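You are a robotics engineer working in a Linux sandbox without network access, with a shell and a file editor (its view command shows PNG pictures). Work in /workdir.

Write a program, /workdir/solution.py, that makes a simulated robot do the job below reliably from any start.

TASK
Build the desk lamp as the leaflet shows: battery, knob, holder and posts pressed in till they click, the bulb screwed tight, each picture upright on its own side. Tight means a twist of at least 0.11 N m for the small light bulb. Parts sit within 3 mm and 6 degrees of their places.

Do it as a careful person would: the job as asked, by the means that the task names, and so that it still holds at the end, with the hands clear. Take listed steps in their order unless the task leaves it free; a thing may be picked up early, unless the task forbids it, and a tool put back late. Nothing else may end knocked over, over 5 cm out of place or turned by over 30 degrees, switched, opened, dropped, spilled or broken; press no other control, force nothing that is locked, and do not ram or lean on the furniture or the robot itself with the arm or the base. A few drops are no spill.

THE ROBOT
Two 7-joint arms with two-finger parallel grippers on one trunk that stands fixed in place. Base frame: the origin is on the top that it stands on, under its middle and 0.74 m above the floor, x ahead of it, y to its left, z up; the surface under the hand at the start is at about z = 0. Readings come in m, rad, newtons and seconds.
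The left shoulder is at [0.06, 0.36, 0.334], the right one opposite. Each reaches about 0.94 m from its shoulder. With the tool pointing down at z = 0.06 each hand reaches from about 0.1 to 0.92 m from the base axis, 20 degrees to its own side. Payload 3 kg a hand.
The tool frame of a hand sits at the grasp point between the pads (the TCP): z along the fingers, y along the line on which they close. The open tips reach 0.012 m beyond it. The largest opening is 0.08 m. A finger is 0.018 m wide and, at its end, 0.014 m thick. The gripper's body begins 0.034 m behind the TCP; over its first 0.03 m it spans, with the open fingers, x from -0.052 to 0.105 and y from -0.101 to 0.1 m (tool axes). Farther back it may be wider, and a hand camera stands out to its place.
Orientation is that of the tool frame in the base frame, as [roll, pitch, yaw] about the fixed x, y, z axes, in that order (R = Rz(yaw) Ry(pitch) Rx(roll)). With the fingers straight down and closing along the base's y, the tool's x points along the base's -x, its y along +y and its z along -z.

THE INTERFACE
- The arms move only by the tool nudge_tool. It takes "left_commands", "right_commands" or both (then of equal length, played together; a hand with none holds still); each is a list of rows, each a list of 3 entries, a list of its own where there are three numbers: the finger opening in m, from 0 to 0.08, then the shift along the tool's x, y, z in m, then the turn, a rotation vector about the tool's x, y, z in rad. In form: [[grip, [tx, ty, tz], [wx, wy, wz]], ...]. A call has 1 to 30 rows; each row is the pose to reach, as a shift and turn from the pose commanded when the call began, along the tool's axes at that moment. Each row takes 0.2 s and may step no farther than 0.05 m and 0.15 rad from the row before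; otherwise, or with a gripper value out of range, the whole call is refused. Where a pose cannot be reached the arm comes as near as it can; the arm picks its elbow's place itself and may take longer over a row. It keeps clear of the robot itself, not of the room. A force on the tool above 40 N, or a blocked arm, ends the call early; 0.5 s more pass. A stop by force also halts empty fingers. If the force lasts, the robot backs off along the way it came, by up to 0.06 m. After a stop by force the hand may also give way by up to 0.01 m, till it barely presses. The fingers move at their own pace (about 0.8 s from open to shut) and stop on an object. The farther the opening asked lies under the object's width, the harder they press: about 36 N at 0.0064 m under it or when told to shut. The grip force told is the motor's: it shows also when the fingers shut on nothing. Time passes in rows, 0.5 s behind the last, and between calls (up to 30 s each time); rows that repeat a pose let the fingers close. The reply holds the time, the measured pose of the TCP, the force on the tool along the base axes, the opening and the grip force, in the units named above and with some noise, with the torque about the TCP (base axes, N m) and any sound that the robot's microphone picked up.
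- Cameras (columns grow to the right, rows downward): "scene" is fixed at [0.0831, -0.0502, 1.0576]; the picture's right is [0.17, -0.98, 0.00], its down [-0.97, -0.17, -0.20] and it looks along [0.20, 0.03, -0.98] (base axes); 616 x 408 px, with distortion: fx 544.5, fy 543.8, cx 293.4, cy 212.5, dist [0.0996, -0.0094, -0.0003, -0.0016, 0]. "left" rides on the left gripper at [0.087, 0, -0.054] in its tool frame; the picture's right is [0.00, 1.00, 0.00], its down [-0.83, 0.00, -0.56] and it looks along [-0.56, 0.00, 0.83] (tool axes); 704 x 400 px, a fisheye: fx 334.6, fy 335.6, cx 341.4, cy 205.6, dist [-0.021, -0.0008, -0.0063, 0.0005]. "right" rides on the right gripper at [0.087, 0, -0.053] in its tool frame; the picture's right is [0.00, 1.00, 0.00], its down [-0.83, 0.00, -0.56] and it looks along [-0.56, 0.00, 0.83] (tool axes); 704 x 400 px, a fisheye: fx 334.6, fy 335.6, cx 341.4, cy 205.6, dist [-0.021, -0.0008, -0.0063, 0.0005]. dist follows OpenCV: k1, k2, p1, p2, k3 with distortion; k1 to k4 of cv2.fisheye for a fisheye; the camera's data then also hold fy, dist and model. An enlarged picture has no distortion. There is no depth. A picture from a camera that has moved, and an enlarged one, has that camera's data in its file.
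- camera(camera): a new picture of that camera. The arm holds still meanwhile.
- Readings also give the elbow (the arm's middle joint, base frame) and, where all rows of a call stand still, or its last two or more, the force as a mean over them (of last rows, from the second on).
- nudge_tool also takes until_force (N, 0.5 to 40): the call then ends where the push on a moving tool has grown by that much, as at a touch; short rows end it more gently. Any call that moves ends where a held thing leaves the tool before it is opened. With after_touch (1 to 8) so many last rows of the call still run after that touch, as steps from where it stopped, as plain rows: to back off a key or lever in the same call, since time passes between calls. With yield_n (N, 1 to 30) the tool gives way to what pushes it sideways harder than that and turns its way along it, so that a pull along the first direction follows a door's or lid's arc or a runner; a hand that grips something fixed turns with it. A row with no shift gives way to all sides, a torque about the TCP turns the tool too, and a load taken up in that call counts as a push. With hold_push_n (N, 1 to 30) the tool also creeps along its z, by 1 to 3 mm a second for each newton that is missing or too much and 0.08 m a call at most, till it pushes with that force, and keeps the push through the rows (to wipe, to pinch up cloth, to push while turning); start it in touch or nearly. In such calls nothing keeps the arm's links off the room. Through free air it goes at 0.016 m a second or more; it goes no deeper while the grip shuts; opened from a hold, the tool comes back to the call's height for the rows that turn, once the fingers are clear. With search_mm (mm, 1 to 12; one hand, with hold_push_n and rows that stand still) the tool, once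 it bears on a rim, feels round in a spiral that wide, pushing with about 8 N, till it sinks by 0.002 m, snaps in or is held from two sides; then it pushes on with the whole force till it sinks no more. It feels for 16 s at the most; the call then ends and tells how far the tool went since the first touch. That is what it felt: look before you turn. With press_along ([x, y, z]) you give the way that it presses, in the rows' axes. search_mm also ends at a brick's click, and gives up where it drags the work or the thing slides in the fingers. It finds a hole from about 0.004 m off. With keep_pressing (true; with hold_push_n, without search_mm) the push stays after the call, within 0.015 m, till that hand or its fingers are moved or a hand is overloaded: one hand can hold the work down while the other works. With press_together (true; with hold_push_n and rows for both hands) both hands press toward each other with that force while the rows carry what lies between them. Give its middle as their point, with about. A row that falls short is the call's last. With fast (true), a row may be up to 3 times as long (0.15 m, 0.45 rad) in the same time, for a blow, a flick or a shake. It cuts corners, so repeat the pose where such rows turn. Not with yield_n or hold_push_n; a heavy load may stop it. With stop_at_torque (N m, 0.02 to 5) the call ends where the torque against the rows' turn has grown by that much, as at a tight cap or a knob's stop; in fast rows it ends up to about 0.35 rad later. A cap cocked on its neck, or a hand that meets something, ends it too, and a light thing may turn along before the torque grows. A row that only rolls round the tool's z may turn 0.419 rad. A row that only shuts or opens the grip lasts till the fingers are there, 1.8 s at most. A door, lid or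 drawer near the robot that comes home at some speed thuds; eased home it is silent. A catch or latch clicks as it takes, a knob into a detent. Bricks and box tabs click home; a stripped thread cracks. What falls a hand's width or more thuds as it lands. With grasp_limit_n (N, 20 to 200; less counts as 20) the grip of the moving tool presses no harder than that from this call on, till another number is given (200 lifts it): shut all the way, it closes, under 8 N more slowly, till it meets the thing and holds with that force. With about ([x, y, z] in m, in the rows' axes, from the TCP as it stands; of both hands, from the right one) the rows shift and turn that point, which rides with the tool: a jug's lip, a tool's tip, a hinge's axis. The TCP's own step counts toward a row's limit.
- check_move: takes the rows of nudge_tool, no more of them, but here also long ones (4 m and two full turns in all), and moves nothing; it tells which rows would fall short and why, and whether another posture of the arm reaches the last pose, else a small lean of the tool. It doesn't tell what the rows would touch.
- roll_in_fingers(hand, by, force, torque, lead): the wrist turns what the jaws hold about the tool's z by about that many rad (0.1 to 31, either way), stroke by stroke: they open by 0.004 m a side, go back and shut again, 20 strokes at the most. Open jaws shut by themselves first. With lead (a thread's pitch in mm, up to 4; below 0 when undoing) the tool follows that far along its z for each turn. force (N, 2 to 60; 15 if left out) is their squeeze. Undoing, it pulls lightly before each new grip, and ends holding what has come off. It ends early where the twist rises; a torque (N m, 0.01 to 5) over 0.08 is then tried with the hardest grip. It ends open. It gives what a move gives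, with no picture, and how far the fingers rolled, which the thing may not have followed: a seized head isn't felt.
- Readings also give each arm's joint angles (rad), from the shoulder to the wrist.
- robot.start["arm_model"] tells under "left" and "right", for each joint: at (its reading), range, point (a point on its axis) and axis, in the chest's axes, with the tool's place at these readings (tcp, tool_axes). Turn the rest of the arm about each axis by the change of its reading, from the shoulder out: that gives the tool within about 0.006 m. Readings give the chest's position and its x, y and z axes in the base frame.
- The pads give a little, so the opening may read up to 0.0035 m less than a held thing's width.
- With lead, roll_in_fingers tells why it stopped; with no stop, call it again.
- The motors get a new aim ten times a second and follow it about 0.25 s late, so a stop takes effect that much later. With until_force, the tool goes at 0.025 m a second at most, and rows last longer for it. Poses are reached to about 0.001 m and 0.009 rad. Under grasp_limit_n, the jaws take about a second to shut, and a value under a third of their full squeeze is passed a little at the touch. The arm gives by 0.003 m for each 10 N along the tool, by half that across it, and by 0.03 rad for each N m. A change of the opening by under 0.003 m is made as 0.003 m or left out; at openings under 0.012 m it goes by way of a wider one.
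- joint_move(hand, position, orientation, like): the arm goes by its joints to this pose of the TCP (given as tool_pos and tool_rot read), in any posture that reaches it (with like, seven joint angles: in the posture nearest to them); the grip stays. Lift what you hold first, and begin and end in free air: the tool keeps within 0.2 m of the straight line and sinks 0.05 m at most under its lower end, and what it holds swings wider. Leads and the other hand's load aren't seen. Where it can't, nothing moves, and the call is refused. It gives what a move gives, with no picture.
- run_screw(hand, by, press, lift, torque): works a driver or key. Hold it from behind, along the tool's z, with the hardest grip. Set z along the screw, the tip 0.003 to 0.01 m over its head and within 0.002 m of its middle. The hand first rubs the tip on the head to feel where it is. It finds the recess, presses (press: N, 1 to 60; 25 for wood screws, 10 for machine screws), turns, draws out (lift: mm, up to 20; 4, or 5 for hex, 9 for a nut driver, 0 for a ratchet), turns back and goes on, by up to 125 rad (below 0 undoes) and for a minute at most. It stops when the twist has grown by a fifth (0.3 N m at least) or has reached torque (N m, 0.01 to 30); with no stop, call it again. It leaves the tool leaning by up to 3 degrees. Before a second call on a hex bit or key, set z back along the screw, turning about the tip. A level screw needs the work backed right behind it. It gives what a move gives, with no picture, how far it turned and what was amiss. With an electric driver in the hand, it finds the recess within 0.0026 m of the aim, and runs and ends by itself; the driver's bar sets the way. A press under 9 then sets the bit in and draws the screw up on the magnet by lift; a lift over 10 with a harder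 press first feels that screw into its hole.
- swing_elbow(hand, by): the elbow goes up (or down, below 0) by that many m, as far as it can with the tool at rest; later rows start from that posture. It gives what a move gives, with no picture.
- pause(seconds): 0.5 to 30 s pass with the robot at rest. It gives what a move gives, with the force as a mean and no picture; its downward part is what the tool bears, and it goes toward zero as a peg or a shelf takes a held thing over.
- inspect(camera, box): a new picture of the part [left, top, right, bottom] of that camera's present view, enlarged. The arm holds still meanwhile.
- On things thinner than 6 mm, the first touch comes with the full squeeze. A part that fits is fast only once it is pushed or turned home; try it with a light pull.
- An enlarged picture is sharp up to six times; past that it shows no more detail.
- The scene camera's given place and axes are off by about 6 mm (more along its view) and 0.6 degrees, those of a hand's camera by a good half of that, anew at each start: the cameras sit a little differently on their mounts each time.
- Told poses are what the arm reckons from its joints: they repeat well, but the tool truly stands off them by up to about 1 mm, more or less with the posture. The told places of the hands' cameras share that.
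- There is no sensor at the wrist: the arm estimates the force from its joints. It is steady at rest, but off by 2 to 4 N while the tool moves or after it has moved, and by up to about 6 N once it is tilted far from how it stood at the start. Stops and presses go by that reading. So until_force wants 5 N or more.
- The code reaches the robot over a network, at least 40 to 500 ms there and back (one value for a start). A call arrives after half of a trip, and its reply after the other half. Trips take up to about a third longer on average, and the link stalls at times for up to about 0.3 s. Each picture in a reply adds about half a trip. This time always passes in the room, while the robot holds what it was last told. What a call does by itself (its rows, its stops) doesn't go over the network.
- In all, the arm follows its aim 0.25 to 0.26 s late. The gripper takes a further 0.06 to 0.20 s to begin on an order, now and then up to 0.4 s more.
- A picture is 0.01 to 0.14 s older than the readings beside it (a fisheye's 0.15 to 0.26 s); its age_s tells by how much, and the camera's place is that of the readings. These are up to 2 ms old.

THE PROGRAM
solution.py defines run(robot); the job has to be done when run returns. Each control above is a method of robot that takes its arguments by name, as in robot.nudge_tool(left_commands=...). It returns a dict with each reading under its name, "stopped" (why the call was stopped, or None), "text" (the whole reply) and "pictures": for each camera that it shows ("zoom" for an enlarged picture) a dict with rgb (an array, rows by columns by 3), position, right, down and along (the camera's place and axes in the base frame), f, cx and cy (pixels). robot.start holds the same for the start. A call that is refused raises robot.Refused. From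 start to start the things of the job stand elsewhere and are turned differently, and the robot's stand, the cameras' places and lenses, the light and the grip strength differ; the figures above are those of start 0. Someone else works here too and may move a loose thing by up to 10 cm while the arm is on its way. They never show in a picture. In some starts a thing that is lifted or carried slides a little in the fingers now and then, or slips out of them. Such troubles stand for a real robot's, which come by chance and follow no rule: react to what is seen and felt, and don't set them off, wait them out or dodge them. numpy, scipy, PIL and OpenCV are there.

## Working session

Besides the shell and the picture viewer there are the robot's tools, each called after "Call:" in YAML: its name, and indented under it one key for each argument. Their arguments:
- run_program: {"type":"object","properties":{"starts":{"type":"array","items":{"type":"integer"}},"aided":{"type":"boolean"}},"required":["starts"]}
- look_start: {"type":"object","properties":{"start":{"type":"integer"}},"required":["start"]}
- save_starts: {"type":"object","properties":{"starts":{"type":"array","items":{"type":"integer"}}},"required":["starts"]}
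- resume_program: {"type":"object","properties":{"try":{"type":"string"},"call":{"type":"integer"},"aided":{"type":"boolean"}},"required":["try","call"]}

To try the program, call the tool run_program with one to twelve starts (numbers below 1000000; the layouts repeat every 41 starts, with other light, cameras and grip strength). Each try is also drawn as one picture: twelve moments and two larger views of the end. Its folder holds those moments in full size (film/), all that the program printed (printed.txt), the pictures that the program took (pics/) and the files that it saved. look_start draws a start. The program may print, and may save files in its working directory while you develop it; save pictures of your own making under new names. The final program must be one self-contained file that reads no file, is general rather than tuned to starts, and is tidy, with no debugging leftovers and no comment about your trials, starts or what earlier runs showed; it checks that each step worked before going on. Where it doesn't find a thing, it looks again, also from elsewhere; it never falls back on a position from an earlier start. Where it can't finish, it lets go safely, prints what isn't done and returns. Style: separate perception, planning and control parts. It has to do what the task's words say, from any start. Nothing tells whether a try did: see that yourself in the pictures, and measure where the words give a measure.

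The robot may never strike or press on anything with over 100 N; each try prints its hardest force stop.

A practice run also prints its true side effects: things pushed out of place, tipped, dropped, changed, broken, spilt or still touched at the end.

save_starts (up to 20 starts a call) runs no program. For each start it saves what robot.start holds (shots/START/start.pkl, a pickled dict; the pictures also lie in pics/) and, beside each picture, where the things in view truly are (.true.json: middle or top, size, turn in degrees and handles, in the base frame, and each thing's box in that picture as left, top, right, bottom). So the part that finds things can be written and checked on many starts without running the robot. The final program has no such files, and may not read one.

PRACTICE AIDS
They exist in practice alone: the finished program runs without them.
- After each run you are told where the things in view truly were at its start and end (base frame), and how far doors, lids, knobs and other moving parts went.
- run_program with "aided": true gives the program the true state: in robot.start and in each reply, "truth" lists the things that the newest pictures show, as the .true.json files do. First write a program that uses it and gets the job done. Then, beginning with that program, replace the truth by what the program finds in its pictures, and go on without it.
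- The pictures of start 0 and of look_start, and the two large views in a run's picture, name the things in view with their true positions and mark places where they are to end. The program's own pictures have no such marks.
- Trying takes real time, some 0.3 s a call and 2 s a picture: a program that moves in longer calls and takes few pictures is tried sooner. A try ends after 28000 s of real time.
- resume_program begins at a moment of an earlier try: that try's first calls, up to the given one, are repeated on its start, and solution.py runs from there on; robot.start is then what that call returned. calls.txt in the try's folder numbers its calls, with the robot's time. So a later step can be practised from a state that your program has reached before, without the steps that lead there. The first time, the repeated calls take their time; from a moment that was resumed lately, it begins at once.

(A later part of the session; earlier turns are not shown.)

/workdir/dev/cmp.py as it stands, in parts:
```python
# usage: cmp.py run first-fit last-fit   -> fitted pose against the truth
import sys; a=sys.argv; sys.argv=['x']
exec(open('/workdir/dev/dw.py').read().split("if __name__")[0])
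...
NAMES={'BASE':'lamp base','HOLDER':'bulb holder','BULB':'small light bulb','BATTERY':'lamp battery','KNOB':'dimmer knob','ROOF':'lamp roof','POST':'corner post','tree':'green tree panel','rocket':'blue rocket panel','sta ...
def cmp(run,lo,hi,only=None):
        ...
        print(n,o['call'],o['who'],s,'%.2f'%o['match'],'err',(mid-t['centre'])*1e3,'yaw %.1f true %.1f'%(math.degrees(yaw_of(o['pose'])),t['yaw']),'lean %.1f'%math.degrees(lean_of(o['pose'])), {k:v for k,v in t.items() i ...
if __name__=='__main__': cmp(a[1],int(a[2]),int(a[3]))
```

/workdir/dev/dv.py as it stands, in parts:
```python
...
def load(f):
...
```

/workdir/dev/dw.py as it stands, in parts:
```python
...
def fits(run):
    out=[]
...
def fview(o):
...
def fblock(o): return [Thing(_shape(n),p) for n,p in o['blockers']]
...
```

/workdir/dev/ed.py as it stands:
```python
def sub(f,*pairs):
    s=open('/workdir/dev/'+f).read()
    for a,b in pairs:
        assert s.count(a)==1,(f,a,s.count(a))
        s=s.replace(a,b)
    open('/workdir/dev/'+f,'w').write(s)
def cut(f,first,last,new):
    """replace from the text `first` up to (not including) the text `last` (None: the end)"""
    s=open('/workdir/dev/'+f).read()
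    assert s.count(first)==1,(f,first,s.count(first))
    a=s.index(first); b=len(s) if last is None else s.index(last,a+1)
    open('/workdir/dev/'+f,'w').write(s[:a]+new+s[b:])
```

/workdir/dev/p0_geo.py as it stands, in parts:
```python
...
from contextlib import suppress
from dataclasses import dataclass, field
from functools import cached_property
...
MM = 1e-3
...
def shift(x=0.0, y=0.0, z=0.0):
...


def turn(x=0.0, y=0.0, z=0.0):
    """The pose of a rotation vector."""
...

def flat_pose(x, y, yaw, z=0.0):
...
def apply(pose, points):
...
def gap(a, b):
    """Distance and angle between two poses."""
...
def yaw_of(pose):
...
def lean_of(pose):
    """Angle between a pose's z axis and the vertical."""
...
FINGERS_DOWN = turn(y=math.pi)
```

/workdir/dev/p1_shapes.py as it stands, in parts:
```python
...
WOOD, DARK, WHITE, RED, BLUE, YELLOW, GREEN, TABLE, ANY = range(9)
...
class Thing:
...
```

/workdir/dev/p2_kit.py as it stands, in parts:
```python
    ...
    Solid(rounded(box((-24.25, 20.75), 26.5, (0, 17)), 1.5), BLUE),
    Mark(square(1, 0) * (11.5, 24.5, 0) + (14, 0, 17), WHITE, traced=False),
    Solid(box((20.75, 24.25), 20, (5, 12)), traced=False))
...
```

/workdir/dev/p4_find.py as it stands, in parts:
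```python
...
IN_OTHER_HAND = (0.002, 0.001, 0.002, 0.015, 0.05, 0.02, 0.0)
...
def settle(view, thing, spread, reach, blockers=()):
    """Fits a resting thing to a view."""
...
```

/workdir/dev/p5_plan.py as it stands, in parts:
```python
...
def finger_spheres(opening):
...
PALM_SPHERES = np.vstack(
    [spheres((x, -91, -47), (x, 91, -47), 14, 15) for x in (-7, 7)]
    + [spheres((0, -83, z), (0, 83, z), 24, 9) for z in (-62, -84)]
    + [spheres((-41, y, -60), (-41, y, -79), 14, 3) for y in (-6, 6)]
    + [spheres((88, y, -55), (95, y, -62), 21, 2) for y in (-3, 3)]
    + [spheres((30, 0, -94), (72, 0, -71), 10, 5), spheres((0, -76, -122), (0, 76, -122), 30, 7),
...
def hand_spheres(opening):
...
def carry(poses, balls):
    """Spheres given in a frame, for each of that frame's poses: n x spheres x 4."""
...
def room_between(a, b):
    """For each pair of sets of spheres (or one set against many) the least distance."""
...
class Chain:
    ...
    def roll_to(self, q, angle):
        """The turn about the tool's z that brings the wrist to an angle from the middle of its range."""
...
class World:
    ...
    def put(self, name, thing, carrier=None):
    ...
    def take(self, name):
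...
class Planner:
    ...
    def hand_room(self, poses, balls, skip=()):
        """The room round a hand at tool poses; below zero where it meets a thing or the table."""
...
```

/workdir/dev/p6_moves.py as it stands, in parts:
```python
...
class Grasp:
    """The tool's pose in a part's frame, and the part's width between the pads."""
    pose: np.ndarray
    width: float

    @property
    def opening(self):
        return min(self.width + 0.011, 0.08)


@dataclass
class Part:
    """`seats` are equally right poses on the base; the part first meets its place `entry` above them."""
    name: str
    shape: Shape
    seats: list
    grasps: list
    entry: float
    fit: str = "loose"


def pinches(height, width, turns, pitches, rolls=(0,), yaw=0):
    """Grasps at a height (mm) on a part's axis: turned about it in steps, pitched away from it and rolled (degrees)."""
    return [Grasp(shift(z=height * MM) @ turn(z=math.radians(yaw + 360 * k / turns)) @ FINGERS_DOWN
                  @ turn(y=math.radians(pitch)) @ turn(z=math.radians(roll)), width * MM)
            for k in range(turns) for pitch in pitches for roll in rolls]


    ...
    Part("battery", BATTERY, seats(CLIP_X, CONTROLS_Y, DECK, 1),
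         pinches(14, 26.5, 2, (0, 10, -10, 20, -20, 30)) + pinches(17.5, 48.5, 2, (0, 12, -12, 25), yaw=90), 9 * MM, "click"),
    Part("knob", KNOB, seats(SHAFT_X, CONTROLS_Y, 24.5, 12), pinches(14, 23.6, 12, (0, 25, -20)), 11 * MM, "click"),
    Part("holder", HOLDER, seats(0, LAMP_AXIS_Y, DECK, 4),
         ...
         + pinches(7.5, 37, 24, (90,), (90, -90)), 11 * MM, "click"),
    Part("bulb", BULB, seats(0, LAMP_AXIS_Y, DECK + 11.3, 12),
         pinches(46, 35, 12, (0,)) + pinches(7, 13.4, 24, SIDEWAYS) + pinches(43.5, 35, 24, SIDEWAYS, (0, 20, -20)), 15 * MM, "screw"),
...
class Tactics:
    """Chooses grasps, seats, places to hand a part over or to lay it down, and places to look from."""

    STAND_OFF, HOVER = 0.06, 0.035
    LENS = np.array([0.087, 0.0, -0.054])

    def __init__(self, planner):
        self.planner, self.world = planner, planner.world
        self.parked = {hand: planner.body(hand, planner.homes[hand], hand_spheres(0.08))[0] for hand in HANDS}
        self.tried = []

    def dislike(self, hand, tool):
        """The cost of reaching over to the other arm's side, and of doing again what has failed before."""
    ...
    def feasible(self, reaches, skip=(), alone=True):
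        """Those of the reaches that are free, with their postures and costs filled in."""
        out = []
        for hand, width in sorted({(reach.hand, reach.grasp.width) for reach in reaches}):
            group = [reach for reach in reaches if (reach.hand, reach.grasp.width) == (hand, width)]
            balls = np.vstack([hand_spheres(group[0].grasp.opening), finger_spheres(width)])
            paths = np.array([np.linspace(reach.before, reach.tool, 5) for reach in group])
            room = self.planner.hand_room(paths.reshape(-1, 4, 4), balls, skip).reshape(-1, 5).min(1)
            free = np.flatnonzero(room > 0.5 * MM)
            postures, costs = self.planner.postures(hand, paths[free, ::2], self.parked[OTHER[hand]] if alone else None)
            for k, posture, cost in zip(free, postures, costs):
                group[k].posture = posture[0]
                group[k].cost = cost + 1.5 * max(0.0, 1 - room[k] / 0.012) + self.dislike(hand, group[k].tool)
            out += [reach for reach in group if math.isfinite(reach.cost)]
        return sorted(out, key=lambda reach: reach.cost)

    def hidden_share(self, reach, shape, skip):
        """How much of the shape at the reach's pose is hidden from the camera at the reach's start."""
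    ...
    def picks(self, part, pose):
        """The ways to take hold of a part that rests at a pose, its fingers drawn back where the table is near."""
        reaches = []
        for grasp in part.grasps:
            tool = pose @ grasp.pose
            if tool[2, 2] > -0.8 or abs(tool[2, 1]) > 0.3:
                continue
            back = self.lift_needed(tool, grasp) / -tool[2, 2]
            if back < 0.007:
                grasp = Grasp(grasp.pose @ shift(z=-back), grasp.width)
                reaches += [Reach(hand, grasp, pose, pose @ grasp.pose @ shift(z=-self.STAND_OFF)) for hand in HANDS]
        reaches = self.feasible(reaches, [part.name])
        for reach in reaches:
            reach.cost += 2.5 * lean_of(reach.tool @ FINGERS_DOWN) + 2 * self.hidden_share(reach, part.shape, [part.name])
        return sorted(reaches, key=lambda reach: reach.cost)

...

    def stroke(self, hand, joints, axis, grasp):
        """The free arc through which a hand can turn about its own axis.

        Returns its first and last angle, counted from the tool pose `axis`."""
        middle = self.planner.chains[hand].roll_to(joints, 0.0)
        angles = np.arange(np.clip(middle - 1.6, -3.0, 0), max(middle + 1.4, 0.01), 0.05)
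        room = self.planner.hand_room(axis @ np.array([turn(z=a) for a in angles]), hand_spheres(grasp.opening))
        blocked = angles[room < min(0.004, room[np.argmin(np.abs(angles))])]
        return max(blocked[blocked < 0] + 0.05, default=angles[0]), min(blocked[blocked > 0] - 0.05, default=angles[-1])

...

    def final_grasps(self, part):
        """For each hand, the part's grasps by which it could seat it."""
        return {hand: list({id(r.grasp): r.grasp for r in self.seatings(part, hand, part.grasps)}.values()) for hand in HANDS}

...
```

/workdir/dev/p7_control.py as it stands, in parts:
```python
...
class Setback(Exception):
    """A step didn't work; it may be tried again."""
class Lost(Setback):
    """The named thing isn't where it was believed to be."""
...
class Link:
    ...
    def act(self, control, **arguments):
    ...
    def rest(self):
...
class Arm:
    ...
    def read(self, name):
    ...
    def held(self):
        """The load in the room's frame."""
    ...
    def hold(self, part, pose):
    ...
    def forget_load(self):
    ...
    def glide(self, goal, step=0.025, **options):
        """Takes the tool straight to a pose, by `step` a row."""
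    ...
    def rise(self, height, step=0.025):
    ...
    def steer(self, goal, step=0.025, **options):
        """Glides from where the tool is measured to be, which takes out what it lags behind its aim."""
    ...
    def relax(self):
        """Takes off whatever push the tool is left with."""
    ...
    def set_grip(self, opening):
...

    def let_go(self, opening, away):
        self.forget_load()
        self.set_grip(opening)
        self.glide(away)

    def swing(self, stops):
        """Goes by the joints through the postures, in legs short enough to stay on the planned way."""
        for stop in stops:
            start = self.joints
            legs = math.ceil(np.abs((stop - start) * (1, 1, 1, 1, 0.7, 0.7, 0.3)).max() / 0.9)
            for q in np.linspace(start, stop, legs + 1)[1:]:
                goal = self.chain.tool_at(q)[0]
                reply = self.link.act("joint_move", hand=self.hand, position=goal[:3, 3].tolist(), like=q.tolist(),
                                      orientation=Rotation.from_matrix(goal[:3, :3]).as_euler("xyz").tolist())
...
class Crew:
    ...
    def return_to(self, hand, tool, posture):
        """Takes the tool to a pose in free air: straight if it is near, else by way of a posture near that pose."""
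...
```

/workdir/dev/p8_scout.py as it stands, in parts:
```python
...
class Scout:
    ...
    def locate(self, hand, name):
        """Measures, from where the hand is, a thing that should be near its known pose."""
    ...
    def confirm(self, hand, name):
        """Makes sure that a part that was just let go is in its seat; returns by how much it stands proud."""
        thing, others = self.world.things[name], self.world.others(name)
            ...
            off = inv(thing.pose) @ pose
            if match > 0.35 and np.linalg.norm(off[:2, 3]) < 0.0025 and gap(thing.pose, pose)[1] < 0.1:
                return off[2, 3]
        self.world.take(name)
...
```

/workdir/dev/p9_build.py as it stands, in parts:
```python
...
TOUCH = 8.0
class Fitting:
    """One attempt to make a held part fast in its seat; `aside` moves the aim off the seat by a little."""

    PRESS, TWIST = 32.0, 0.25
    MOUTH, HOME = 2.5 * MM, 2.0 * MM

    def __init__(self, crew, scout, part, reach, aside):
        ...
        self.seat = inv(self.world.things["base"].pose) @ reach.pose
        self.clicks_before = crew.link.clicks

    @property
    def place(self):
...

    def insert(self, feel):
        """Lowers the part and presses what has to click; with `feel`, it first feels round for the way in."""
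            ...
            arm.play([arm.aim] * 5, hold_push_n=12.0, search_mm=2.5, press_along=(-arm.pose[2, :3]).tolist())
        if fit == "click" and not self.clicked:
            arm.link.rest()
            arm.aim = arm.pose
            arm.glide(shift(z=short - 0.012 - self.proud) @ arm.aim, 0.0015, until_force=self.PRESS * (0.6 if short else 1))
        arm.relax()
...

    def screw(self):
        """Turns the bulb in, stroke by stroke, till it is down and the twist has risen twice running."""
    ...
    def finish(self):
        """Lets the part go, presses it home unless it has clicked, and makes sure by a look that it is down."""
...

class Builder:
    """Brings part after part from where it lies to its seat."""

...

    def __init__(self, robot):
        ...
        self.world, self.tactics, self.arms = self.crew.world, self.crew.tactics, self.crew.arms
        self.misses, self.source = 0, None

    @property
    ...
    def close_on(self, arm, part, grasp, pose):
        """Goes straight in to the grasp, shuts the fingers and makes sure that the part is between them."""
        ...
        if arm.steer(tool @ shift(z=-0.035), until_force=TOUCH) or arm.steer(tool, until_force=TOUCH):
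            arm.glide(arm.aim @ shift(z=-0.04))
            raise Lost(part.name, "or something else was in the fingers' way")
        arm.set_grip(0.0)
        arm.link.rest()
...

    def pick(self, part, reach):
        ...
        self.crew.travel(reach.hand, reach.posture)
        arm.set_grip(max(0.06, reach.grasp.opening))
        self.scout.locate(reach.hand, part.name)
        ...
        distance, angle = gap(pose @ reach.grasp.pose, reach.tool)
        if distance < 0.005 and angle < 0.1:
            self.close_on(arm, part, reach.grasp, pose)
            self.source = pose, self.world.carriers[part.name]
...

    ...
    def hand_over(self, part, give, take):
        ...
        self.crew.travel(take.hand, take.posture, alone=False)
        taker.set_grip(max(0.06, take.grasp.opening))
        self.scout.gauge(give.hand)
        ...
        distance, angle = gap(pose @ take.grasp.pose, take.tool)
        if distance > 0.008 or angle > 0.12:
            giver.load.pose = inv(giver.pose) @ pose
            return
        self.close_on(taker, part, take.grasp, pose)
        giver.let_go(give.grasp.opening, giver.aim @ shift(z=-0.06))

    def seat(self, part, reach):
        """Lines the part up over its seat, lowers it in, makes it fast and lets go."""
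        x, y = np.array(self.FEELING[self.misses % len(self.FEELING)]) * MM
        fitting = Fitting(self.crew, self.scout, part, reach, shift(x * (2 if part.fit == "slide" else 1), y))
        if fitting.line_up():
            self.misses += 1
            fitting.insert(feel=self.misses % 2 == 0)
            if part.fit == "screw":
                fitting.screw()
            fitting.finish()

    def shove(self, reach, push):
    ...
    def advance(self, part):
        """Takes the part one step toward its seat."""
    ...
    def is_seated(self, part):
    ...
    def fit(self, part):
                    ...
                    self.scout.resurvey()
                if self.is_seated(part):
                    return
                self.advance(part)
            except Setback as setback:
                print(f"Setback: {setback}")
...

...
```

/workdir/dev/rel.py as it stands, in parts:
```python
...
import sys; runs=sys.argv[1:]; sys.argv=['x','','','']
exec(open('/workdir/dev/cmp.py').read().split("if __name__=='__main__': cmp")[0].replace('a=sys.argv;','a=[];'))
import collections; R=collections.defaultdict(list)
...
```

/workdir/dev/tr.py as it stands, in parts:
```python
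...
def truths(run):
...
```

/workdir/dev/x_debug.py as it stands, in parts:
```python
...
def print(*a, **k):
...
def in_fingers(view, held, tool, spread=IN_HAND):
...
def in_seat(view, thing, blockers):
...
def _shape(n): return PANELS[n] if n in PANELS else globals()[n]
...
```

```bash
cd /workdir/dev; grep -h "===== end" ../runs/021_*/log.txt; python3 - <<'E'
from ed import *
sub('p2_kit.py',("(14, 0, 17), WHITE, traced=False)","(14, 0, 17), WHITE)"))
E
cat > refit.py <<'E'
# usage: refit.py SHAPE runs...   -> redo the recorded fits with the present code and compare with the truth
import sys; a=sys.argv; sys.argv=['x']
exec(open('/workdir/dev/cmp.py').read().split("def cmp")[0].replace("import sys; a=sys.argv; sys.argv=['x']",""))
def refit(o):
    S=_shape(o['shape']); v=fview(o); th=Thing(S,o['prior'])
    if o['who']=='gauge': return in_fingers(v,th,o['frame'])
    if o['who']=='taker': return in_fingers(v,th,o['frame'],IN_OTHER_HAND)
    if o['who']=='confirm': return in_seat(v,th,fblock(o))
    return settle(v,th,o['spread'],o['reach'],fblock(o))
if __name__=='__main__':
  for run in a[2:]:
    F=fits(run); T=dict(truths(run)); print(run)
    for n,o in F.items():
        if o['shape']!=a[1]: continue
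        S=_shape(o['shape']); c=[t for t in T.get(o['call'],[]) if t['name']==NAMES[a[1]]]
        if not c: continue
        pose,m=refit(o); t=min(c,key=lambda t:np.linalg.norm(np.array(t['centre'])-apply(pose,S.middle)))
        e=lambda P:(P[:3,:3].T@(apply(P,S.middle)-t['centre'])*1e3).round(1)
        print(' ',n,o['who'][:6],'old %.2f'%o['match'],e(o['pose']),'%.0f'%math.degrees(lean_of(o['pose'])),'| new %.2f'%m,e(pose),'%.0f'%math.degrees(lean_of(pose)),'| tilt',t['tilt'])
E
OMP_NUM_THREADS=1 python3 refit.py BATTERY 021_start0 021_start1 021_start3 021_start9 020_start0 020_start1 020_start2 2>&1 | cut -c1-120
```

```text
===== end after call 709 cpu 92 real 1127
===== end after call 945 cpu 224 real 1611
===== end after call 231 cpu 206 real 542
===== end after call 847 cpu 271 real 1687
021_start0
  93 locate old 0.81 [0.1 0.4 0.2] 0 | new 0.77 [0.  0.6 0.1] 0 | tilt 0
  95 gauge old 0.70 [-0.1 -0.5  0.2] 1 | new 0.62 [-0.1 -0.5  0.2] 0 | tilt 1
  97 gauge old 0.71 [-0.3 -0.6  0.5] 0 | new 0.65 [-0.3 -0.6  0.5] 0 | tilt 1
  98 gauge old 0.59 [-0.1  0.3  0.3] 1 | new 0.57 [-0.   0.1  0.4] 1 | tilt 1
  100 confir old 0.75 [ 0.3 -0.1  0.1] 0 | new 0.71 [ 0.2 -0.1  0.1] 0 | tilt 0
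021_start1
  91 locate old 0.74 [ 0.9 -0.2 -0.5] 0 | new 0.75 [ 0.8 -0.2 -0.2] 0 | tilt 0
  93 gauge old 0.81 [ 0.8  0.5 -2.2] 10 | new 0.73 [0.5 0.5 0.8] 0 | tilt 0
  95 gauge old 0.86 [ 0.3 -0.2 -2.5] 0 | new 0.75 [-0.  -0.1  0.6] 10 | tilt 10
  97 gauge old 0.85 [ 1.  -0.6 -2.3] 0 | new 0.74 [ 0.7 -0.5  0.6] 11 | tilt 11
  98 gauge old 0.68 [ 0.4 -0.3 -0.2] 6 | new 0.57 [ 0.1 -0.3  0.7] 12 | tilt 12
  100 confir old 0.40 [-3.6 -0.1  0.3] 2 | new 0.58 [-4.1  0.1  4.3] 3 | tilt 5
  102 confir old 0.39 [-3.1  0.5  0.5] 2 | new 0.58 [-3.6  0.6  4.5] 3 | tilt 5
  104 confir old 0.39 [-3.2  0.3  0.2] 2 | new 0.45 [-2.2  0.4  1.9] 0 | tilt 5
  105 locate old 0.50 [-0.8  0.5  0.2] 0 | new 0.52 [-0.9  0.5  0.5] 0 | tilt 5
  107 gauge old 0.84 [ 1.4  0.2 -3.6] 8 | new 0.74 [0.6 0.2 0. ] 5 | tilt 5
  109 gauge old 0.85 [ 0.9 -0.4 -3.5] 0 | new 0.74 [ 0.2 -0.4  0.1] 13 | tilt 13
  111 gauge old 0.84 [ 0.8 -0.1 -3.7] 0 | new 0.72 [ 0.1 -0.2 -0.1] 14 | tilt 13
  112 gauge old 0.71 [ 1.   0.7 -1.6] 4 | new 0.59 [0.  0.7 0.6] 15 | tilt 15
  114 gauge old 0.86 [ 1.6  0.7 -3.9] 5 | new 0.71 [ 0.8  0.6 -0.2] 19 | tilt 19
  116 gauge old 0.84 [ 0.4 -0.1 -3.8] 0 | new 0.72 [-0.3 -0.1  0. ] 14 | tilt 14
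  117 gauge old 0.64 [ 1.3  0.6 -1.4] 6 | new 0.57 [-0.4  0.7  0.8] 14 | tilt 14
021_start3
  102 locate old 0.67 [ 0.1  0.6 -0.2] 0 | new 0.72 [ 0.1  0.6 -0.2] 0 | tilt 0
  104 gauge old 0.82 [ 0.2  1.  -2.6] 10 | new 0.75 [-0.   0.9  0.3] 0 | tilt 0
  106 gauge old 0.80 [ 0.4  1.3 -3.1] 0 | new 0.76 [ 0.1  1.4 -0.2] 10 | tilt 10
  108 gauge old 0.80 [ 0.4  0.6 -2.9] 0 | new 0.76 [ 0.2  0.7 -0. ] 10 | tilt 10
  109 gauge old 0.64 [ 0.4  0.4 -0.5] 4 | new 0.57 [-0.2  0.4  0.6] 12 | tilt 12
  111 confir old 0.52 [-1.4  1.1  1.5] 1 | new 0.59 [-4.   0.7  3.7] 4 | tilt 5
  113 confir old 0.39 [-3.2  1.3  0.2] 2 | new 0.60 [-3.5  1.   3.5] 3 | tilt 5
  115 confir old 0.39 [-3.3  1.5  0. ] 2 | new 0.60 [-3.6  1.1  3.6] 3 | tilt 5
  116 locate old 0.85 [ 0.3  0.4 -0.2] 0 | new 0.50 [-1.3  0.3  0.1] 0 | tilt 5
021_start9
  86 locate old 0.05 [92.2  2.3 -0.5] 0 | new 0.04 [92.4  2.8 -0.5] 0 | tilt 0
  158 locate old 0.87 [-0.3 -0.8 -0.1] 0 | new 0.68 [-0.6 -0.8 -0.4] 0 | tilt 0
  160 gauge old 0.85 [-0.9 -0.3  0.6] 0 | new 0.66 [-0.9 -0.3  0.8] 0 | tilt 0
  162 gauge old 0.84 [-0.6  0.4  0.6] 0 | new 0.66 [-0.6  0.4  0.7] 0 | tilt 0
  164 confir old 0.79 [0.1 0.2 0.3] 0 | new 0.68 [-0.   0.2  0.3] 1 | tilt 0
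020_start0
  10 locate old 0.75 [ 0.2  2.  -1.7] 0 | new 0.77 [ 0.2  0.8 -0.6] 0 | tilt 0
  12 gauge old 0.68 [-0.2  1.1  0. ] 0 | new 0.62 [-0.2  0.   0.4] 1 | tilt 1
  14 gauge old 0.65 [-0.4  1.2  0.2] 0 | new 0.62 [-0.4  0.2  0.7] 1 | tilt 0
  15 gauge old 0.67 [-0.4  1.   0.2] 1 | new 0.64 [-0.3 -0.2  0.6] 0 | tilt 0
  18 gauge old 0.68 [-0.5  0.6  0.3] 0 | new 0.60 [-0.5 -0.4  0.7] 2 | tilt 1
  20 gauge old 0.67 [0.3 1.1 0.3] 0 | new 0.61 [0.3 0.1 0.7] 1 | tilt 1
  22 gauge old 0.67 [-0.1  1.  -0.1] 0 | new 0.61 [-0.1 -0.1  0.3] 1 | tilt 1
  24 gauge old 0.68 [-0.8  0.8  0.2] 0 | new 0.61 [-0.8 -0.2  0.6] 1 | tilt 0
  25 gauge old 0.67 [-0.3  0.2  0.5] 1 | new 0.66 [-0.3 -1.   1. ] 1 | tilt 1
  28 gauge old 0.67 [-0.4  0.6  0.1] 1 | new 0.61 [-0.4 -0.5  0.5] 2 | tilt 1
  30 gauge old 0.67 [-0.4  0.6  0.1] 1 | new 0.61 [-0.4 -0.5  0.5] 2 | tilt 1
  32 gauge old 0.66 [-0.9  0.9  0.3] 0 | new 0.61 [-0.9 -0.2  0.7] 1 | tilt 1
  33 gauge old 0.66 [-0.3  0.8  0.3] 0 | new 0.62 [-0.2 -0.3  0.7] 1 | tilt 1
  36 gauge old 0.65 [-0.6  0.7 -0.4] 1 | new 0.59 [-0.6 -0.3 -0.1] 2 | tilt 1
  38 gauge old 0.64 [ 0.4  0.3 -0.4] 0 | new 0.59 [ 0.5 -0.7 -0. ] 1 | tilt 1
  39 gauge old 0.65 [-0.6  1.1 -0.2] 1 | new 0.62 [-0.6  0.   0.1] 0 | tilt 0
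  42 gauge old 0.64 [-0.5  0.2 -0.4] 0 | new 0.62 [-0.5 -0.8 -0.1] 2 | tilt 1
  44 gauge old 0.64 [-0.4  0.2 -0.4] 0 | new 0.62 [-0.5 -0.8 -0.1] 2 | tilt 1
  46 gauge old 0.64 [-0.6  0.6  0.4] 0 | new 0.63 [-0.6 -0.3  0.7] 1 | tilt 1
  47 gauge old 0.65 [ 0.2  0.8 -0.1] 1 | new 0.61 [ 0.2 -0.4  0.3] 0 | tilt 0
  50 gauge old 0.65 [ 0.5  0.7 -0.5] 1 | new 0.62 [ 0.5 -0.2 -0.2] 2 | tilt 1
  52 gauge old 0.64 [-0.3  0.9 -0.1] 0 | new 0.63 [-0.3 -0.1  0.3] 1 | tilt 1
  53 gauge old 0.65 [-0.   0.7 -0.1] 0 | new 0.62 [ 0.  -0.5  0.3] 1 | tilt 1
  56 gauge old 0.66 [-0.5  0.8  0.5] 0 | new 0.62 [-0.5 -0.1  0.7] 2 | tilt 1
  58 gauge old 0.65 [-0.5  0.8  0.5] 0 | new 0.61 [-0.5 -0.1  0.8] 2 | tilt 1
  60 gauge old 0.65 [-0.4  0.5 -0.1] 0 | new 0.63 [-0.4 -0.5  0.2] 1 | tilt 1
  61 gauge old 0.65 [-0.5  1.2 -0.3] 1 | new 0.63 [-0.5  0.   0. ] 0 | tilt 0
  64 gauge old 0.66 [-0.3  0.7 -0.5] 0 | new 0.62 [-0.4 -0.3 -0.2] 2 | tilt 1
  66 gauge old 0.65 [0.2 0.7 0.3] 0 | new 0.61 [ 0.2 -0.2  0.6] 1 | tilt 1
  68 gauge old 0.66 [-0.   0.8 -0.4] 0 | new 0.63 [ 0.  -0.3 -0. ] 1 | tilt 0
  69 gauge old 0.64 [-0.2  1.2 -0.4] 1 | new 0.60 [-0.2  0.1 -0.1] 1 | tilt 1
  72 gauge old 0.64 [-0.7  0.9  0.2] 1 | new 0.60 [-0.7 -0.1  0.5] 2 | tilt 1
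  74 gauge old 0.64 [-0.7  0.9  0.2] 1 | new 0.60 [-0.7 -0.1  0.5] 2 | tilt 1
  76 gauge old 0.65 [-0.3  1.2 -0.2] 0 | new 0.62 [-0.3  0.2  0.1] 1 | tilt 1
  77 gauge old 0.65 [-0.4  0.4  0. ] 0 | new 0.62 [-0.4 -0.8  0.4] 1 | tilt 1
  80 gauge old 0.65 [-0.1  1.3  0.3] 0 | new 0.63 [-0.1  0.3  0.5] 2 | tilt 1
  82 gauge old 0.65 [-0.1  1.3  0.3] 0 | new 0.64 [-0.1  0.3  0.5] 2 | tilt 1
  84 gauge old 0.66 [-0.1  0.3 -0.5] 0 | new 0.62 [-0.  -0.8 -0.2] 1 | tilt 1
  85 gauge old 0.62 [-0.3  0.3  0. ] 4 | new 0.58 [-0.3 -0.7  0.4] 5 | tilt 5
  88 gauge old 0.64 [ 0.3  0.9 -0.1] 0 | new 0.61 [ 0.3 -0.2  0.2] 2 | tilt 1
  90 gauge old 0.66 [ 0.1  1.  -0. ] 1 | new 0.63 [ 0.1 -0.1  0.3] 1 | tilt 1
  91 gauge old 0.68 [-0.9  0.5 -0.4] 1 | new 0.61 [-0.8 -0.6 -0. ] 0 | tilt 0
  93 gauge old 0.67 [0.3 0.4 0.5] 0 | new 0.62 [ 0.3 -0.6  0.8] 2 | tilt 1
  95 gauge old 0.66 [ 0.2  0.6 -0.2] 0 | new 0.62 [ 0.2 -0.4  0.1] 1 | tilt 1
  96 gauge old 0.68 [-0.2  1.2 -0. ] 0 | new 0.66 [-0.1 -0.1  0.3] 1 | tilt 1
  97 gauge old 0.76 [-0.5  1.   0.3] 0 | new 0.74 [-0.5  0.   0.6] 1 | tilt 0
020_start1
  10 locate old 0.73 [ 0.6 -1.5 -1.5] 0 | new 0.73 [ 0.7 -0.5 -0.3] 0 | tilt 0
  12 gauge old 0.79 [ 0.1 -0.9 -0.6] 1 | new 0.76 [0.1 0.2 0.2] 1 | tilt 1
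  14 gauge old 0.79 [ 0.6 -0.6 -0.7] 0 | new 0.77 [0.5 0.5 0.1] 2 | tilt 2
  15 gauge old 0.69 [ 0.6 -1.  -0.1] 2 | new 0.65 [ 0.5 -0.1  0.4] 1 | tilt 1
  17 confir old 0.72 [ 0.4 -0.3 -0.7] 2 | new 0.69 [ 0.4 -0.3 -0.1] 1 | tilt 0
020_start2
  10 locate old 0.74 [-0.1  1.7 -1.6] 0 | new 0.73 [-0.2  0.7 -0.2] 0 | tilt 0
  12 gauge old 0.75 [ 0.2  1.4 -0.2] 0 | new 0.72 [0.2 0.3 0.5] 1 | tilt 0
  14 gauge old 0.74 [ 0.   1.2 -0.2] 1 | new 0.71 [-0.1  0.3  0.3] 0 | tilt 1
  15 gauge old 0.69 [-0.1  1.2 -0. ] 1 | new 0.64 [-0.2  0.2  0.6] 1 | tilt 2
  18 confir old 0.70 [ 0.4  0.7 -0.8] 2 | new 0.68 [ 0.4  0.4 -0. ] 1 | tilt 0
```

```bash
cd /workdir/dev; python3 - <<'E'
from ed import *
# ---- moves
sub('p6_moves.py',
('''    """The tool's pose in a part's frame, and the part's width between the pads."""
    pose: np.ndarray
    width: float
''','''    """The tool's pose in a part's frame, the part's width between the pads, and the cost of a poor hold."""
    pose: np.ndarray
    width: float
    handicap: float = 0.0
'''),
('''    """`seats` are equally right poses on the base; the part first meets its place `entry` above them."""''',
 '''    """`seats` are equally right poses on the base; the part first meets its place `entry` above them.

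    Once in the mouth, it is drawn back along its x by `draw`, so that what juts out ahead clears the rim."""'''),
('''    fit: str = "loose"
''','''    fit: str = "loose"
    draw: float = 0.0
'''),
("rolls=(0,), yaw=0):","rolls=(0,), yaw=0, handicap=0.0):"),
("@ turn(z=math.radians(roll)), width * MM)","@ turn(z=math.radians(roll)), width * MM, handicap)"),
('''pinches(17.5, 48.5, 2, (0, 12, -12, 25), yaw=90), 9 * MM, "click"),''',
 '''pinches(17.5, 48.5, 2, (0, 12, -12, 25), yaw=90)
         + pinches(22, 26.5, 2, (0,), handicap=4.0), 9 * MM, "click", 2.4 * MM),'''),
("DECK + 11.3, 12)","DECK + 10.7, 12)"),
("grasp = Grasp(grasp.pose @ shift(z=-back), grasp.width)","grasp = replace(grasp, pose=grasp.pose @ shift(z=-back))"),
("            reach.cost += 2.5 * lean_of(reach.tool @ FINGERS_DOWN) + 2 * self.hidden_share(reach, part.shape, [part.name])\n",
 "            reach.cost += 2.5 * lean_of(reach.tool @ FINGERS_DOWN) + reach.grasp.handicap\n            reach.cost += 2 * self.hidden_share(reach, part.shape, [part.name])\n"),
("    STAND_OFF, HOVER = 0.06, 0.035\n","    STAND_OFF, HOVER, STROKE = 0.06, 0.035, 1.9\n"),
)
cut('p6_moves.py','    def stroke(self','    def final_grasps','''    def stroke(self, hand, joints, axis, opening):
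        """A free arc through which a hand can turn about its own axis.

        Returns the angle at which it begins, counted from the tool pose `axis`, and its length."""
        middle = self.planner.chains[hand].roll_to(joints, 0.0)
        angles = np.arange(np.clip(middle - 1.6, -3.0, 0), max(middle + 1.4, 0.01), 0.05)
        room = self.planner.hand_room(axis @ np.array([turn(z=a) for a in angles]), hand_spheres(opening))
        blocked = angles[room < min(0.004, room[np.argmin(np.abs(angles))])]
        first, last = max(blocked[blocked < 0] + 0.05, default=angles[0]), min(blocked[blocked > 0] - 0.05, default=angles[-1])
        length = float(np.clip(last - first, 0.1, self.STROKE))
        return max(first, min(middle - length / 2, last - length)), length

    def clearance(self, one, other):
        """The least room between two hands on one part, as each of them comes to its grasp, shuts, opens and leaves."""
        shut, swept = [], []
        for grasp in (one, other):
            path = np.array([grasp.pose @ shift(z=-back) for back in np.linspace(0, self.STAND_OFF, 6)])
            shut.append(carry(path[:1], hand_spheres(grasp.width))[0])
            swept.append(np.vstack([*carry(path, finger_spheres(grasp.opening)), *carry(path[-1:], finger_spheres(grasp.gape))]))
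        return min(room_between(shut[0], np.vstack([shut[1], swept[1]])), room_between(shut[1], swept[0]))

    def partners(self, held, grasps):
        """Those grasps that the other hand can come to while the part is held by `held`, with the room at its palm."""
        giver = carry(held.pose[None], hand_spheres(held.opening))[0]
        rooms = [(grasp, room_between(carry(grasp.pose[None], PALM_SPHERES), giver)[0]) for grasp in grasps]
        return [(grasp, room) for grasp, room in rooms if room > 0.005 and self.clearance(held, grasp) > 3 * MM]

''')
sub('p6_moves.py',('''        return min(self.width + 0.011, 0.08)
''','''        return min(self.width + 0.011, 0.08)

    @property
    def gape(self):
        """The opening at which the fingers leave the camera a clear view of the part."""
        return max(self.opening, 0.06)
'''))
sub('p0_geo.py',("import dataclass, field","import dataclass, field, replace"))
# ---- control
sub('p7_control.py',('''    def let_go(self, opening, away):
        self.forget_load()
        self.set_grip(opening)
        self.glide(away)
''','''    def let_go(self, opening, away):
        self.forget_load()
        self.set_grip(opening)
        self.glide(away)

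    def roll(self, angle, twist, lead):
        """Turns what stands between the open fingers along a thread; returns how far, and whether the twist rose."""
        reply = self.link.act("roll_in_fingers", hand=self.hand, by=angle, torque=twist, lead=lead / MM)
        self.aim, self.grip = self.pose, self.width
        if reply["stopped"] and "twist" not in reply["stopped"]:
            raise Setback(reply["stopped"])
        return reply["fingers rolled"], bool(reply["stopped"])
'''))
sub('p8_scout.py',('''"""Makes sure that a part that was just let go is in its seat; returns by how much it stands proud."""''',
 '''"""Makes sure that a part that was let go is in its seat; returns by how much its highest corner stands proud."""'''),
('''            if match > 0.35 and np.linalg.norm(off[:2, 3]) < 0.0025 and gap(thing.pose, pose)[1] < 0.1:
                return off[2, 3]''','''            if match > 0.35 and np.linalg.norm(off[:2, 3]) < 0.0025 and gap(thing.pose, pose)[1] < 0.1:
                return off[2, 3] + max(0.0, lean_of(off) - 0.02) * np.linalg.norm(thing.shape.high[:2])'''))
# ---- build
sub('p9_build.py',
('''    PRESS, TWIST = 32.0, 0.25
''','''    PRESS, TWIST, LEAD, THREAD = 32.0, 0.145, 2.8 * MM, 5 * math.pi
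'''),
('''        self.clicks_before = crew.link.clicks

''','''        self.clicks_before, self.turned, self.fast, self.tool = crew.link.clicks, 0.0, False, reach.tool

'''),
('''        if fit == "click" and not self.clicked:
            arm.link.rest()
            arm.aim = arm.pose
''','''        if fit == "click" and not self.clicked:
            arm.relax()
            self.draw_back(self.part.draw)
'''),
('''    def insert(self, feel):''','''    def draw_back(self, distance):
        if distance:
            self.arm.glide(shift(*-distance * self.place[:3, 0]) @ self.arm.aim, 0.001)

    def insert(self, feel):'''),
)
cut('p9_build.py','    def screw(self):','class Builder:','''    def release(self):
        self.tool, self.fast = self.arm.aim, self.part.fit in ("slide", "loose") or self.part.fit == "click" and self.clicked
        self.world.put(self.part.name, Thing(self.part.shape, self.place), "base")
        self.arm.let_go(self.reach.grasp.opening, shift(z=0.06) @ self.tool)

    def over_globe(self, height=0.0):
        """The tool pose, upright and turned as the hand is now, from which the bulb is screwed."""
        x, y, z = apply(self.place, (0, 0, 0.048 + height))
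        return flat_pose(x, y, yaw_of(self.arm.pose @ FINGERS_DOWN), z) @ FINGERS_DOWN

    def screw(self):
        """Turns the bulb in, stroke by stroke, till the twist has risen twice running."""
        arm, stops, limit = self.arm, 0, self.turned + 1.4 * self.THREAD
        arm.grip = 0.05
        arm.steer(self.over_globe(0.04))
        while stops < 2 and self.turned < limit:
            if arm.steer(self.over_globe(), until_force=2 * TOUCH):
                arm.rise(0.05)
                raise Setback("the fingers don't get round the bulb")
            first, length = self.crew.tactics.stroke(arm.hand, arm.joints, self.over_globe(), arm.grip)
            with suppress(OutOfReach):
                arm.glide(self.over_globe() @ turn(z=first))
            arm.steer(self.over_globe())
            rolled, stopped = arm.roll(length, self.TWIST, self.LEAD)
            self.turned, stops = self.turned + rolled, stops + 1 if stopped else 0
        arm.rise(0.06)
        self.fast = stops == 2

    def press_home(self):
        """Presses a part that is all but in its seat down with a fingertip."""
        arm, tool, clicks = self.arm, self.tool, self.crew.link.clicks
        tip = np.array([np.clip(-0.3 * tool[2, 0], -0.009, 0.009), 0.005, 0.012])
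        on_top = shift(*apply(self.place, (self.part.draw, 0, self.part.shape.high[2])) - apply(tool, tip)) @ tool
        arm.steer(shift(z=0.04) @ on_top)
        arm.set_grip(0.0)
        arm.steer(shift(z=-0.002) @ on_top, until_force=TOUCH)
        self.draw_back(2 * self.part.draw)
        arm.steer(shift(z=-0.014) @ arm.aim, 0.002, until_force=self.PRESS if self.part.fit == "click" else 12.0)
        arm.let_go(0.04, shift(z=0.05) @ arm.aim)
        self.fast = self.crew.link.clicks > clicks

    def make_sure(self):
        """Screws or presses the part home unless it is fast, and looks whether it is down; tells whether it is."""
        arm, part = self.arm, self.part
        for _ in range(3):
            if not self.fast:
                self.crew.return_to(arm.hand, shift(z=0.06) @ self.tool, self.reach.posture)
                self.scout.locate(arm.hand, "base")
                self.screw() if part.fit == "screw" else self.press_home()
            self.scout.locate(arm.hand, "base")
            proud = self.scout.confirm(arm.hand, part.name)
            if self.fast and self.turned > 0.9 * self.THREAD or proud < self.HOME and (self.fast or part.fit != "screw"):
                return True
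            self.fast = False
        self.world.put(part.name, Thing(part.shape, shift(z=proud) @ self.place))
        return False


''')
sub('p9_build.py',
("        self.misses, self.source = 0, None\n","        self.misses, self.source, self.fitting = 0, None, None\n"),
('''            arm.glide(arm.aim @ shift(z=-0.04))
            raise Lost(part.name, "or something else was in the fingers' way")
''','''            grazed = gap(arm.pose, tool)[0] < 0.0025
            arm.glide(arm.aim @ shift(z=-0.001 if grazed else -0.04))
            if not grazed:
                raise Lost(part.name, "or something else was in the fingers' way")
'''),
("arm.set_grip(max(0.06, reach.grasp.opening))","arm.set_grip(reach.grasp.gape)"),
("taker.set_grip(max(0.06, take.grasp.opening))","taker.set_grip(take.grasp.gape)"),
("        if distance < 0.005 and angle < 0.1:\n","        if distance < 0.005 and angle < 0.1 and self.tactics.feasible([replace(reach, pose=pose)], [part.name]):\n"),
('''        if distance > 0.008 or angle > 0.12:
            giver.load.pose = inv(giver.pose) @ pose
            return
        self.close_on(taker, part, take.grasp, pose)
        giver.let_go(give.grasp.opening, giver.aim @ shift(z=-0.06))
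''','''        giver.load.pose = inv(giver.pose) @ pose
        if distance < 0.008 and angle < 0.12 and self.tactics.clearance(giver.grasp, take.grasp) > 2 * MM:
            self.close_on(taker, part, take.grasp, pose)
            giver.let_go(give.grasp.opening, giver.aim @ shift(z=-0.06))
'''),
('''        """Lines the part up over its seat, lowers it in, makes it fast and lets go."""
        x, y = np.array(self.FEELING[self.misses % len(self.FEELING)]) * MM
        fitting = Fitting(self.crew, self.scout, part, reach, shift(x * (2 if part.fit == "slide" else 1), y))
''','''        """Lines the part up over its seat, lowers it in and lets go."""
        x, y = np.array(self.FEELING[self.misses % len(self.FEELING)]) * MM
        fitting = Fitting(self.crew, self.scout, part, reach, shift(x * (2 if part.fit == "slide" else 1) + part.draw / 3, y))
'''),
('''            if part.fit == "screw":
                fitting.screw()
            fitting.finish()
''','''            self.fitting = fitting
            fitting.release()
'''),
('''                if self.is_seated(part):
                    return
                self.advance(part)
''','''                if not self.is_seated(part):
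                    self.advance(part)
                elif self.fitting.make_sure():
                    return
                else:
                    raise Setback(f"the {part.name} stands proud")
'''),
)
sub('p6_moves.py',("        out = []\n        for hand, width in sorted(","        out = []\n        for reach in reaches:\n            reach.cost = math.inf\n        for hand, width in sorted("))
E
./build.sh x_debug.py; OMP_NUM_THREADS=1 timeout 560 python3 t_plan.py "range(0,13)" 2>&1 | sed -E 's/ post [1-4]:/ p:/g; s/ (tree|rocket|star|heart):/ n:/g' | cut -c1-260
```

```text
0 batter:l3.2/11°>4.5 knob:r0.8>0.7 holder:l0.0(z0,0.17,0.7)>0.1 bulb:r1.1/14°_l0.7(z8,0.17,0.8)>0.0 p:r1.0>0.3 p:r1.5/15°>0.3 p:r2.2/15°>0.3 p:r1.6/15°>0.3 n:l0.5>0.5 n:l0.4>0.1 n:l0.1>0.3 n:l0.6>0.0 roof:r2.2>0.0 14s
missing lamp parts stand 1 batter:r1.3>1.3 knob:l0.9>1.3 holder:l0.5_l1.4/14°(z0,0.17,0.7)>0.1 bulb:l0.0(z8,0.17,0.8)>0.0 p:l0.1>0.9 p:r0.7/14°>0.6 p:r0.1>0.0 p:r0.3>0.4 n:l0.4>0.8 n:l0.7>0.4 n:r1.6>0.4 n:l0.6>0.6 roof:r4.0/19°>0.4 17s
2 batter:l0.0>1.3 knob:l1.7>0.7 holder:NOPICK bulb:r0.1(z8,0.23,0.5)>0.2 p:r0.0>0.0 p:r0.0>0.7 p:r0.2>0.0 p:r0.4>0.4 n:l0.7>0.5 n:l0.6>0.1 n:l0.3>0.2 n:l0.7>0.0 roof:r1.3>0.2 18s
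missing lamp parts stand 3 batter:l1.1>1.4 knob:l1.1>0.7 holder:l1.5_l0.8(z0,0.17,0.7)>0.1 bulb:r0.3_l0.7(z8,0.17,0.8)>0.0 p:r0.8>0.0 p:r1.0>0.0 p:r1.0>0.0 p:r0.9>0.0 n:l0.0>0.0 n:l0.0>0.0 n:l0.0>0.0 n:l0.1>0.0 roof:r1.8>0.0 15s
missing lamp parts stand 4 batter:l2.7/29°>2.3 knob:r0.9>0.8 holder:l0.1(z0,0.23,0.7)>0.6 bulb:r0.1(z8,0.23,0.5)>0.6 p:l0.0>0.5 p:r0.0>0.1 p:r0.1>0.9 p:r0.3>0.1 n:l0.7>0.3 n:l0.3>0.8 n:l0.0>0.3 n:l0.6>0.8 roof:r3.2>0.5 12s
5 batter:r0.4>1.9 knob:r1.4/20°>1.1 holder:l1.3/14°(z0,0.23,0.4)>0.1 bulb:l0.0(z8,0.17,0.8)>0.0 p:l0.0>0.3 p:r0.1>0.0 p:r0.2>0.3 p:r0.3>0.0 n:l0.4>0.1 n:l0.4>0.5 n:l0.2>0.1 n:l0.5>0.5 roof:l1.8/25°>0.5 9s
6 batter:r0.2>1.7 knob:r0.0>1.0 holder:l0.2(z0,0.17,0.7)>0.1 bulb:l2.9(z8,0.17,0.8)>0.0 p:r0.0>0.0 p:r0.2>0.0 p:r0.4>0.0 p:r0.7>0.0 n:l0.7>0.0 n:l2.1/14°>0.3 n:l1.5/14°>0.3 n:l1.5/14°>0.3 roof:r1.8>0.0 10s
missing lamp parts stand 7 batter:r0.1>1.3 knob:l0.9>0.7 holder:l0.1(z0,0.17,0.7)>0.4 bulb:l0.2(z8,0.17,0.8)>0.3 p:r0.0>0.5 p:r0.1>0.8 p:r0.3>0.0 p:r0.5>0.1 n:l0.7/15°>1.1 n:l0.0>0.8 n:l0.0>0.6 n:l0.1>0.4 roof:r4.0/19°>0.6 10s
8 batter:l0.3>1.3 knob:l2.5/19°>1.1 holder:r0.4_l0.7(z0,0.17,0.7)>0.1 bulb:l3.8(z8,0.17,0.8)>0.0 p:r0.1>0.0 p:r0.4>0.0 p:r0.7>0.0 p:r0.9>0.0 n:l0.1>0.0 n:l0.0>0.0 n:l0.0>0.0 n:l0.1>0.0 roof:r2.3>0.0 10s
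missing lamp parts stand 9 batter:PUSH[ 31. -95.]r0.6/10°>2.3 knob:l1.3>1.9 holder:l0.2(z0,0.17,0.7)>0.8 bulb:r0.3(z8,0.23,0.5)>0.0 p:l0.0>0.0 p:l0.0>0.1 p:r0.0>1.3 p:l0.5>1.0 n:l0.5>0.0 n:l0.5>0.5 n:l0.3>0.3 n:l1.2/15°>0.8 roof:l1.9/25°>0.5 20s
missing lamp parts stand 10 batter:r0.0>1.3 knob:l0.7>0.7 holder:r0.0(z0,0.17,0.7)>0.1 bulb:r2.9/21°_l0.8(z8,0.17,0.8)>0.0 p:l0.5>0.0 p:l1.0>0.0 p:r1.7/14°>0.3 p:r1.4/14°>0.3 n:l0.4>0.0 n:l0.3>0.0 n:l0.1>0.0 n:l0.5>0.0 roof:r1.8>0.0 10s
11 batter:l2.0>1.3 knob:r0.1>0.7 holder:l4.8/14°_l0.5(z0,0.17,0.7)>0.1 bulb:r0.4(z8,0.17,0.8)>0.3 p:r0.7>0.6 p:r1.4>0.0 p:r1.9/14°>0.3 p:r1.5/14°>0.3 n:l0.2>0.5 n:l0.0>0.1 n:l0.0>0.5 n:l0.1>0.0 roof:r2.8/25°>0.5 10s
missing lamp parts stand 12 batter:r0.4>1.3 knob:r0.4>0.7 holder:r0.9(z0,0.17,0.7)>0.1 bulb:l1.3(z8,0.17,0.8)>0.0 p:l0.6>0.0 p:l1.1>0.0 p:r2.1/14°>0.3 p:r1.5/14°>0.3 n:l0.7>0.0 n:l0.2>0.0 n:l0.0>0.0 n:l0.5>0.0 roof:r2.4/20°>0.4 10s
```

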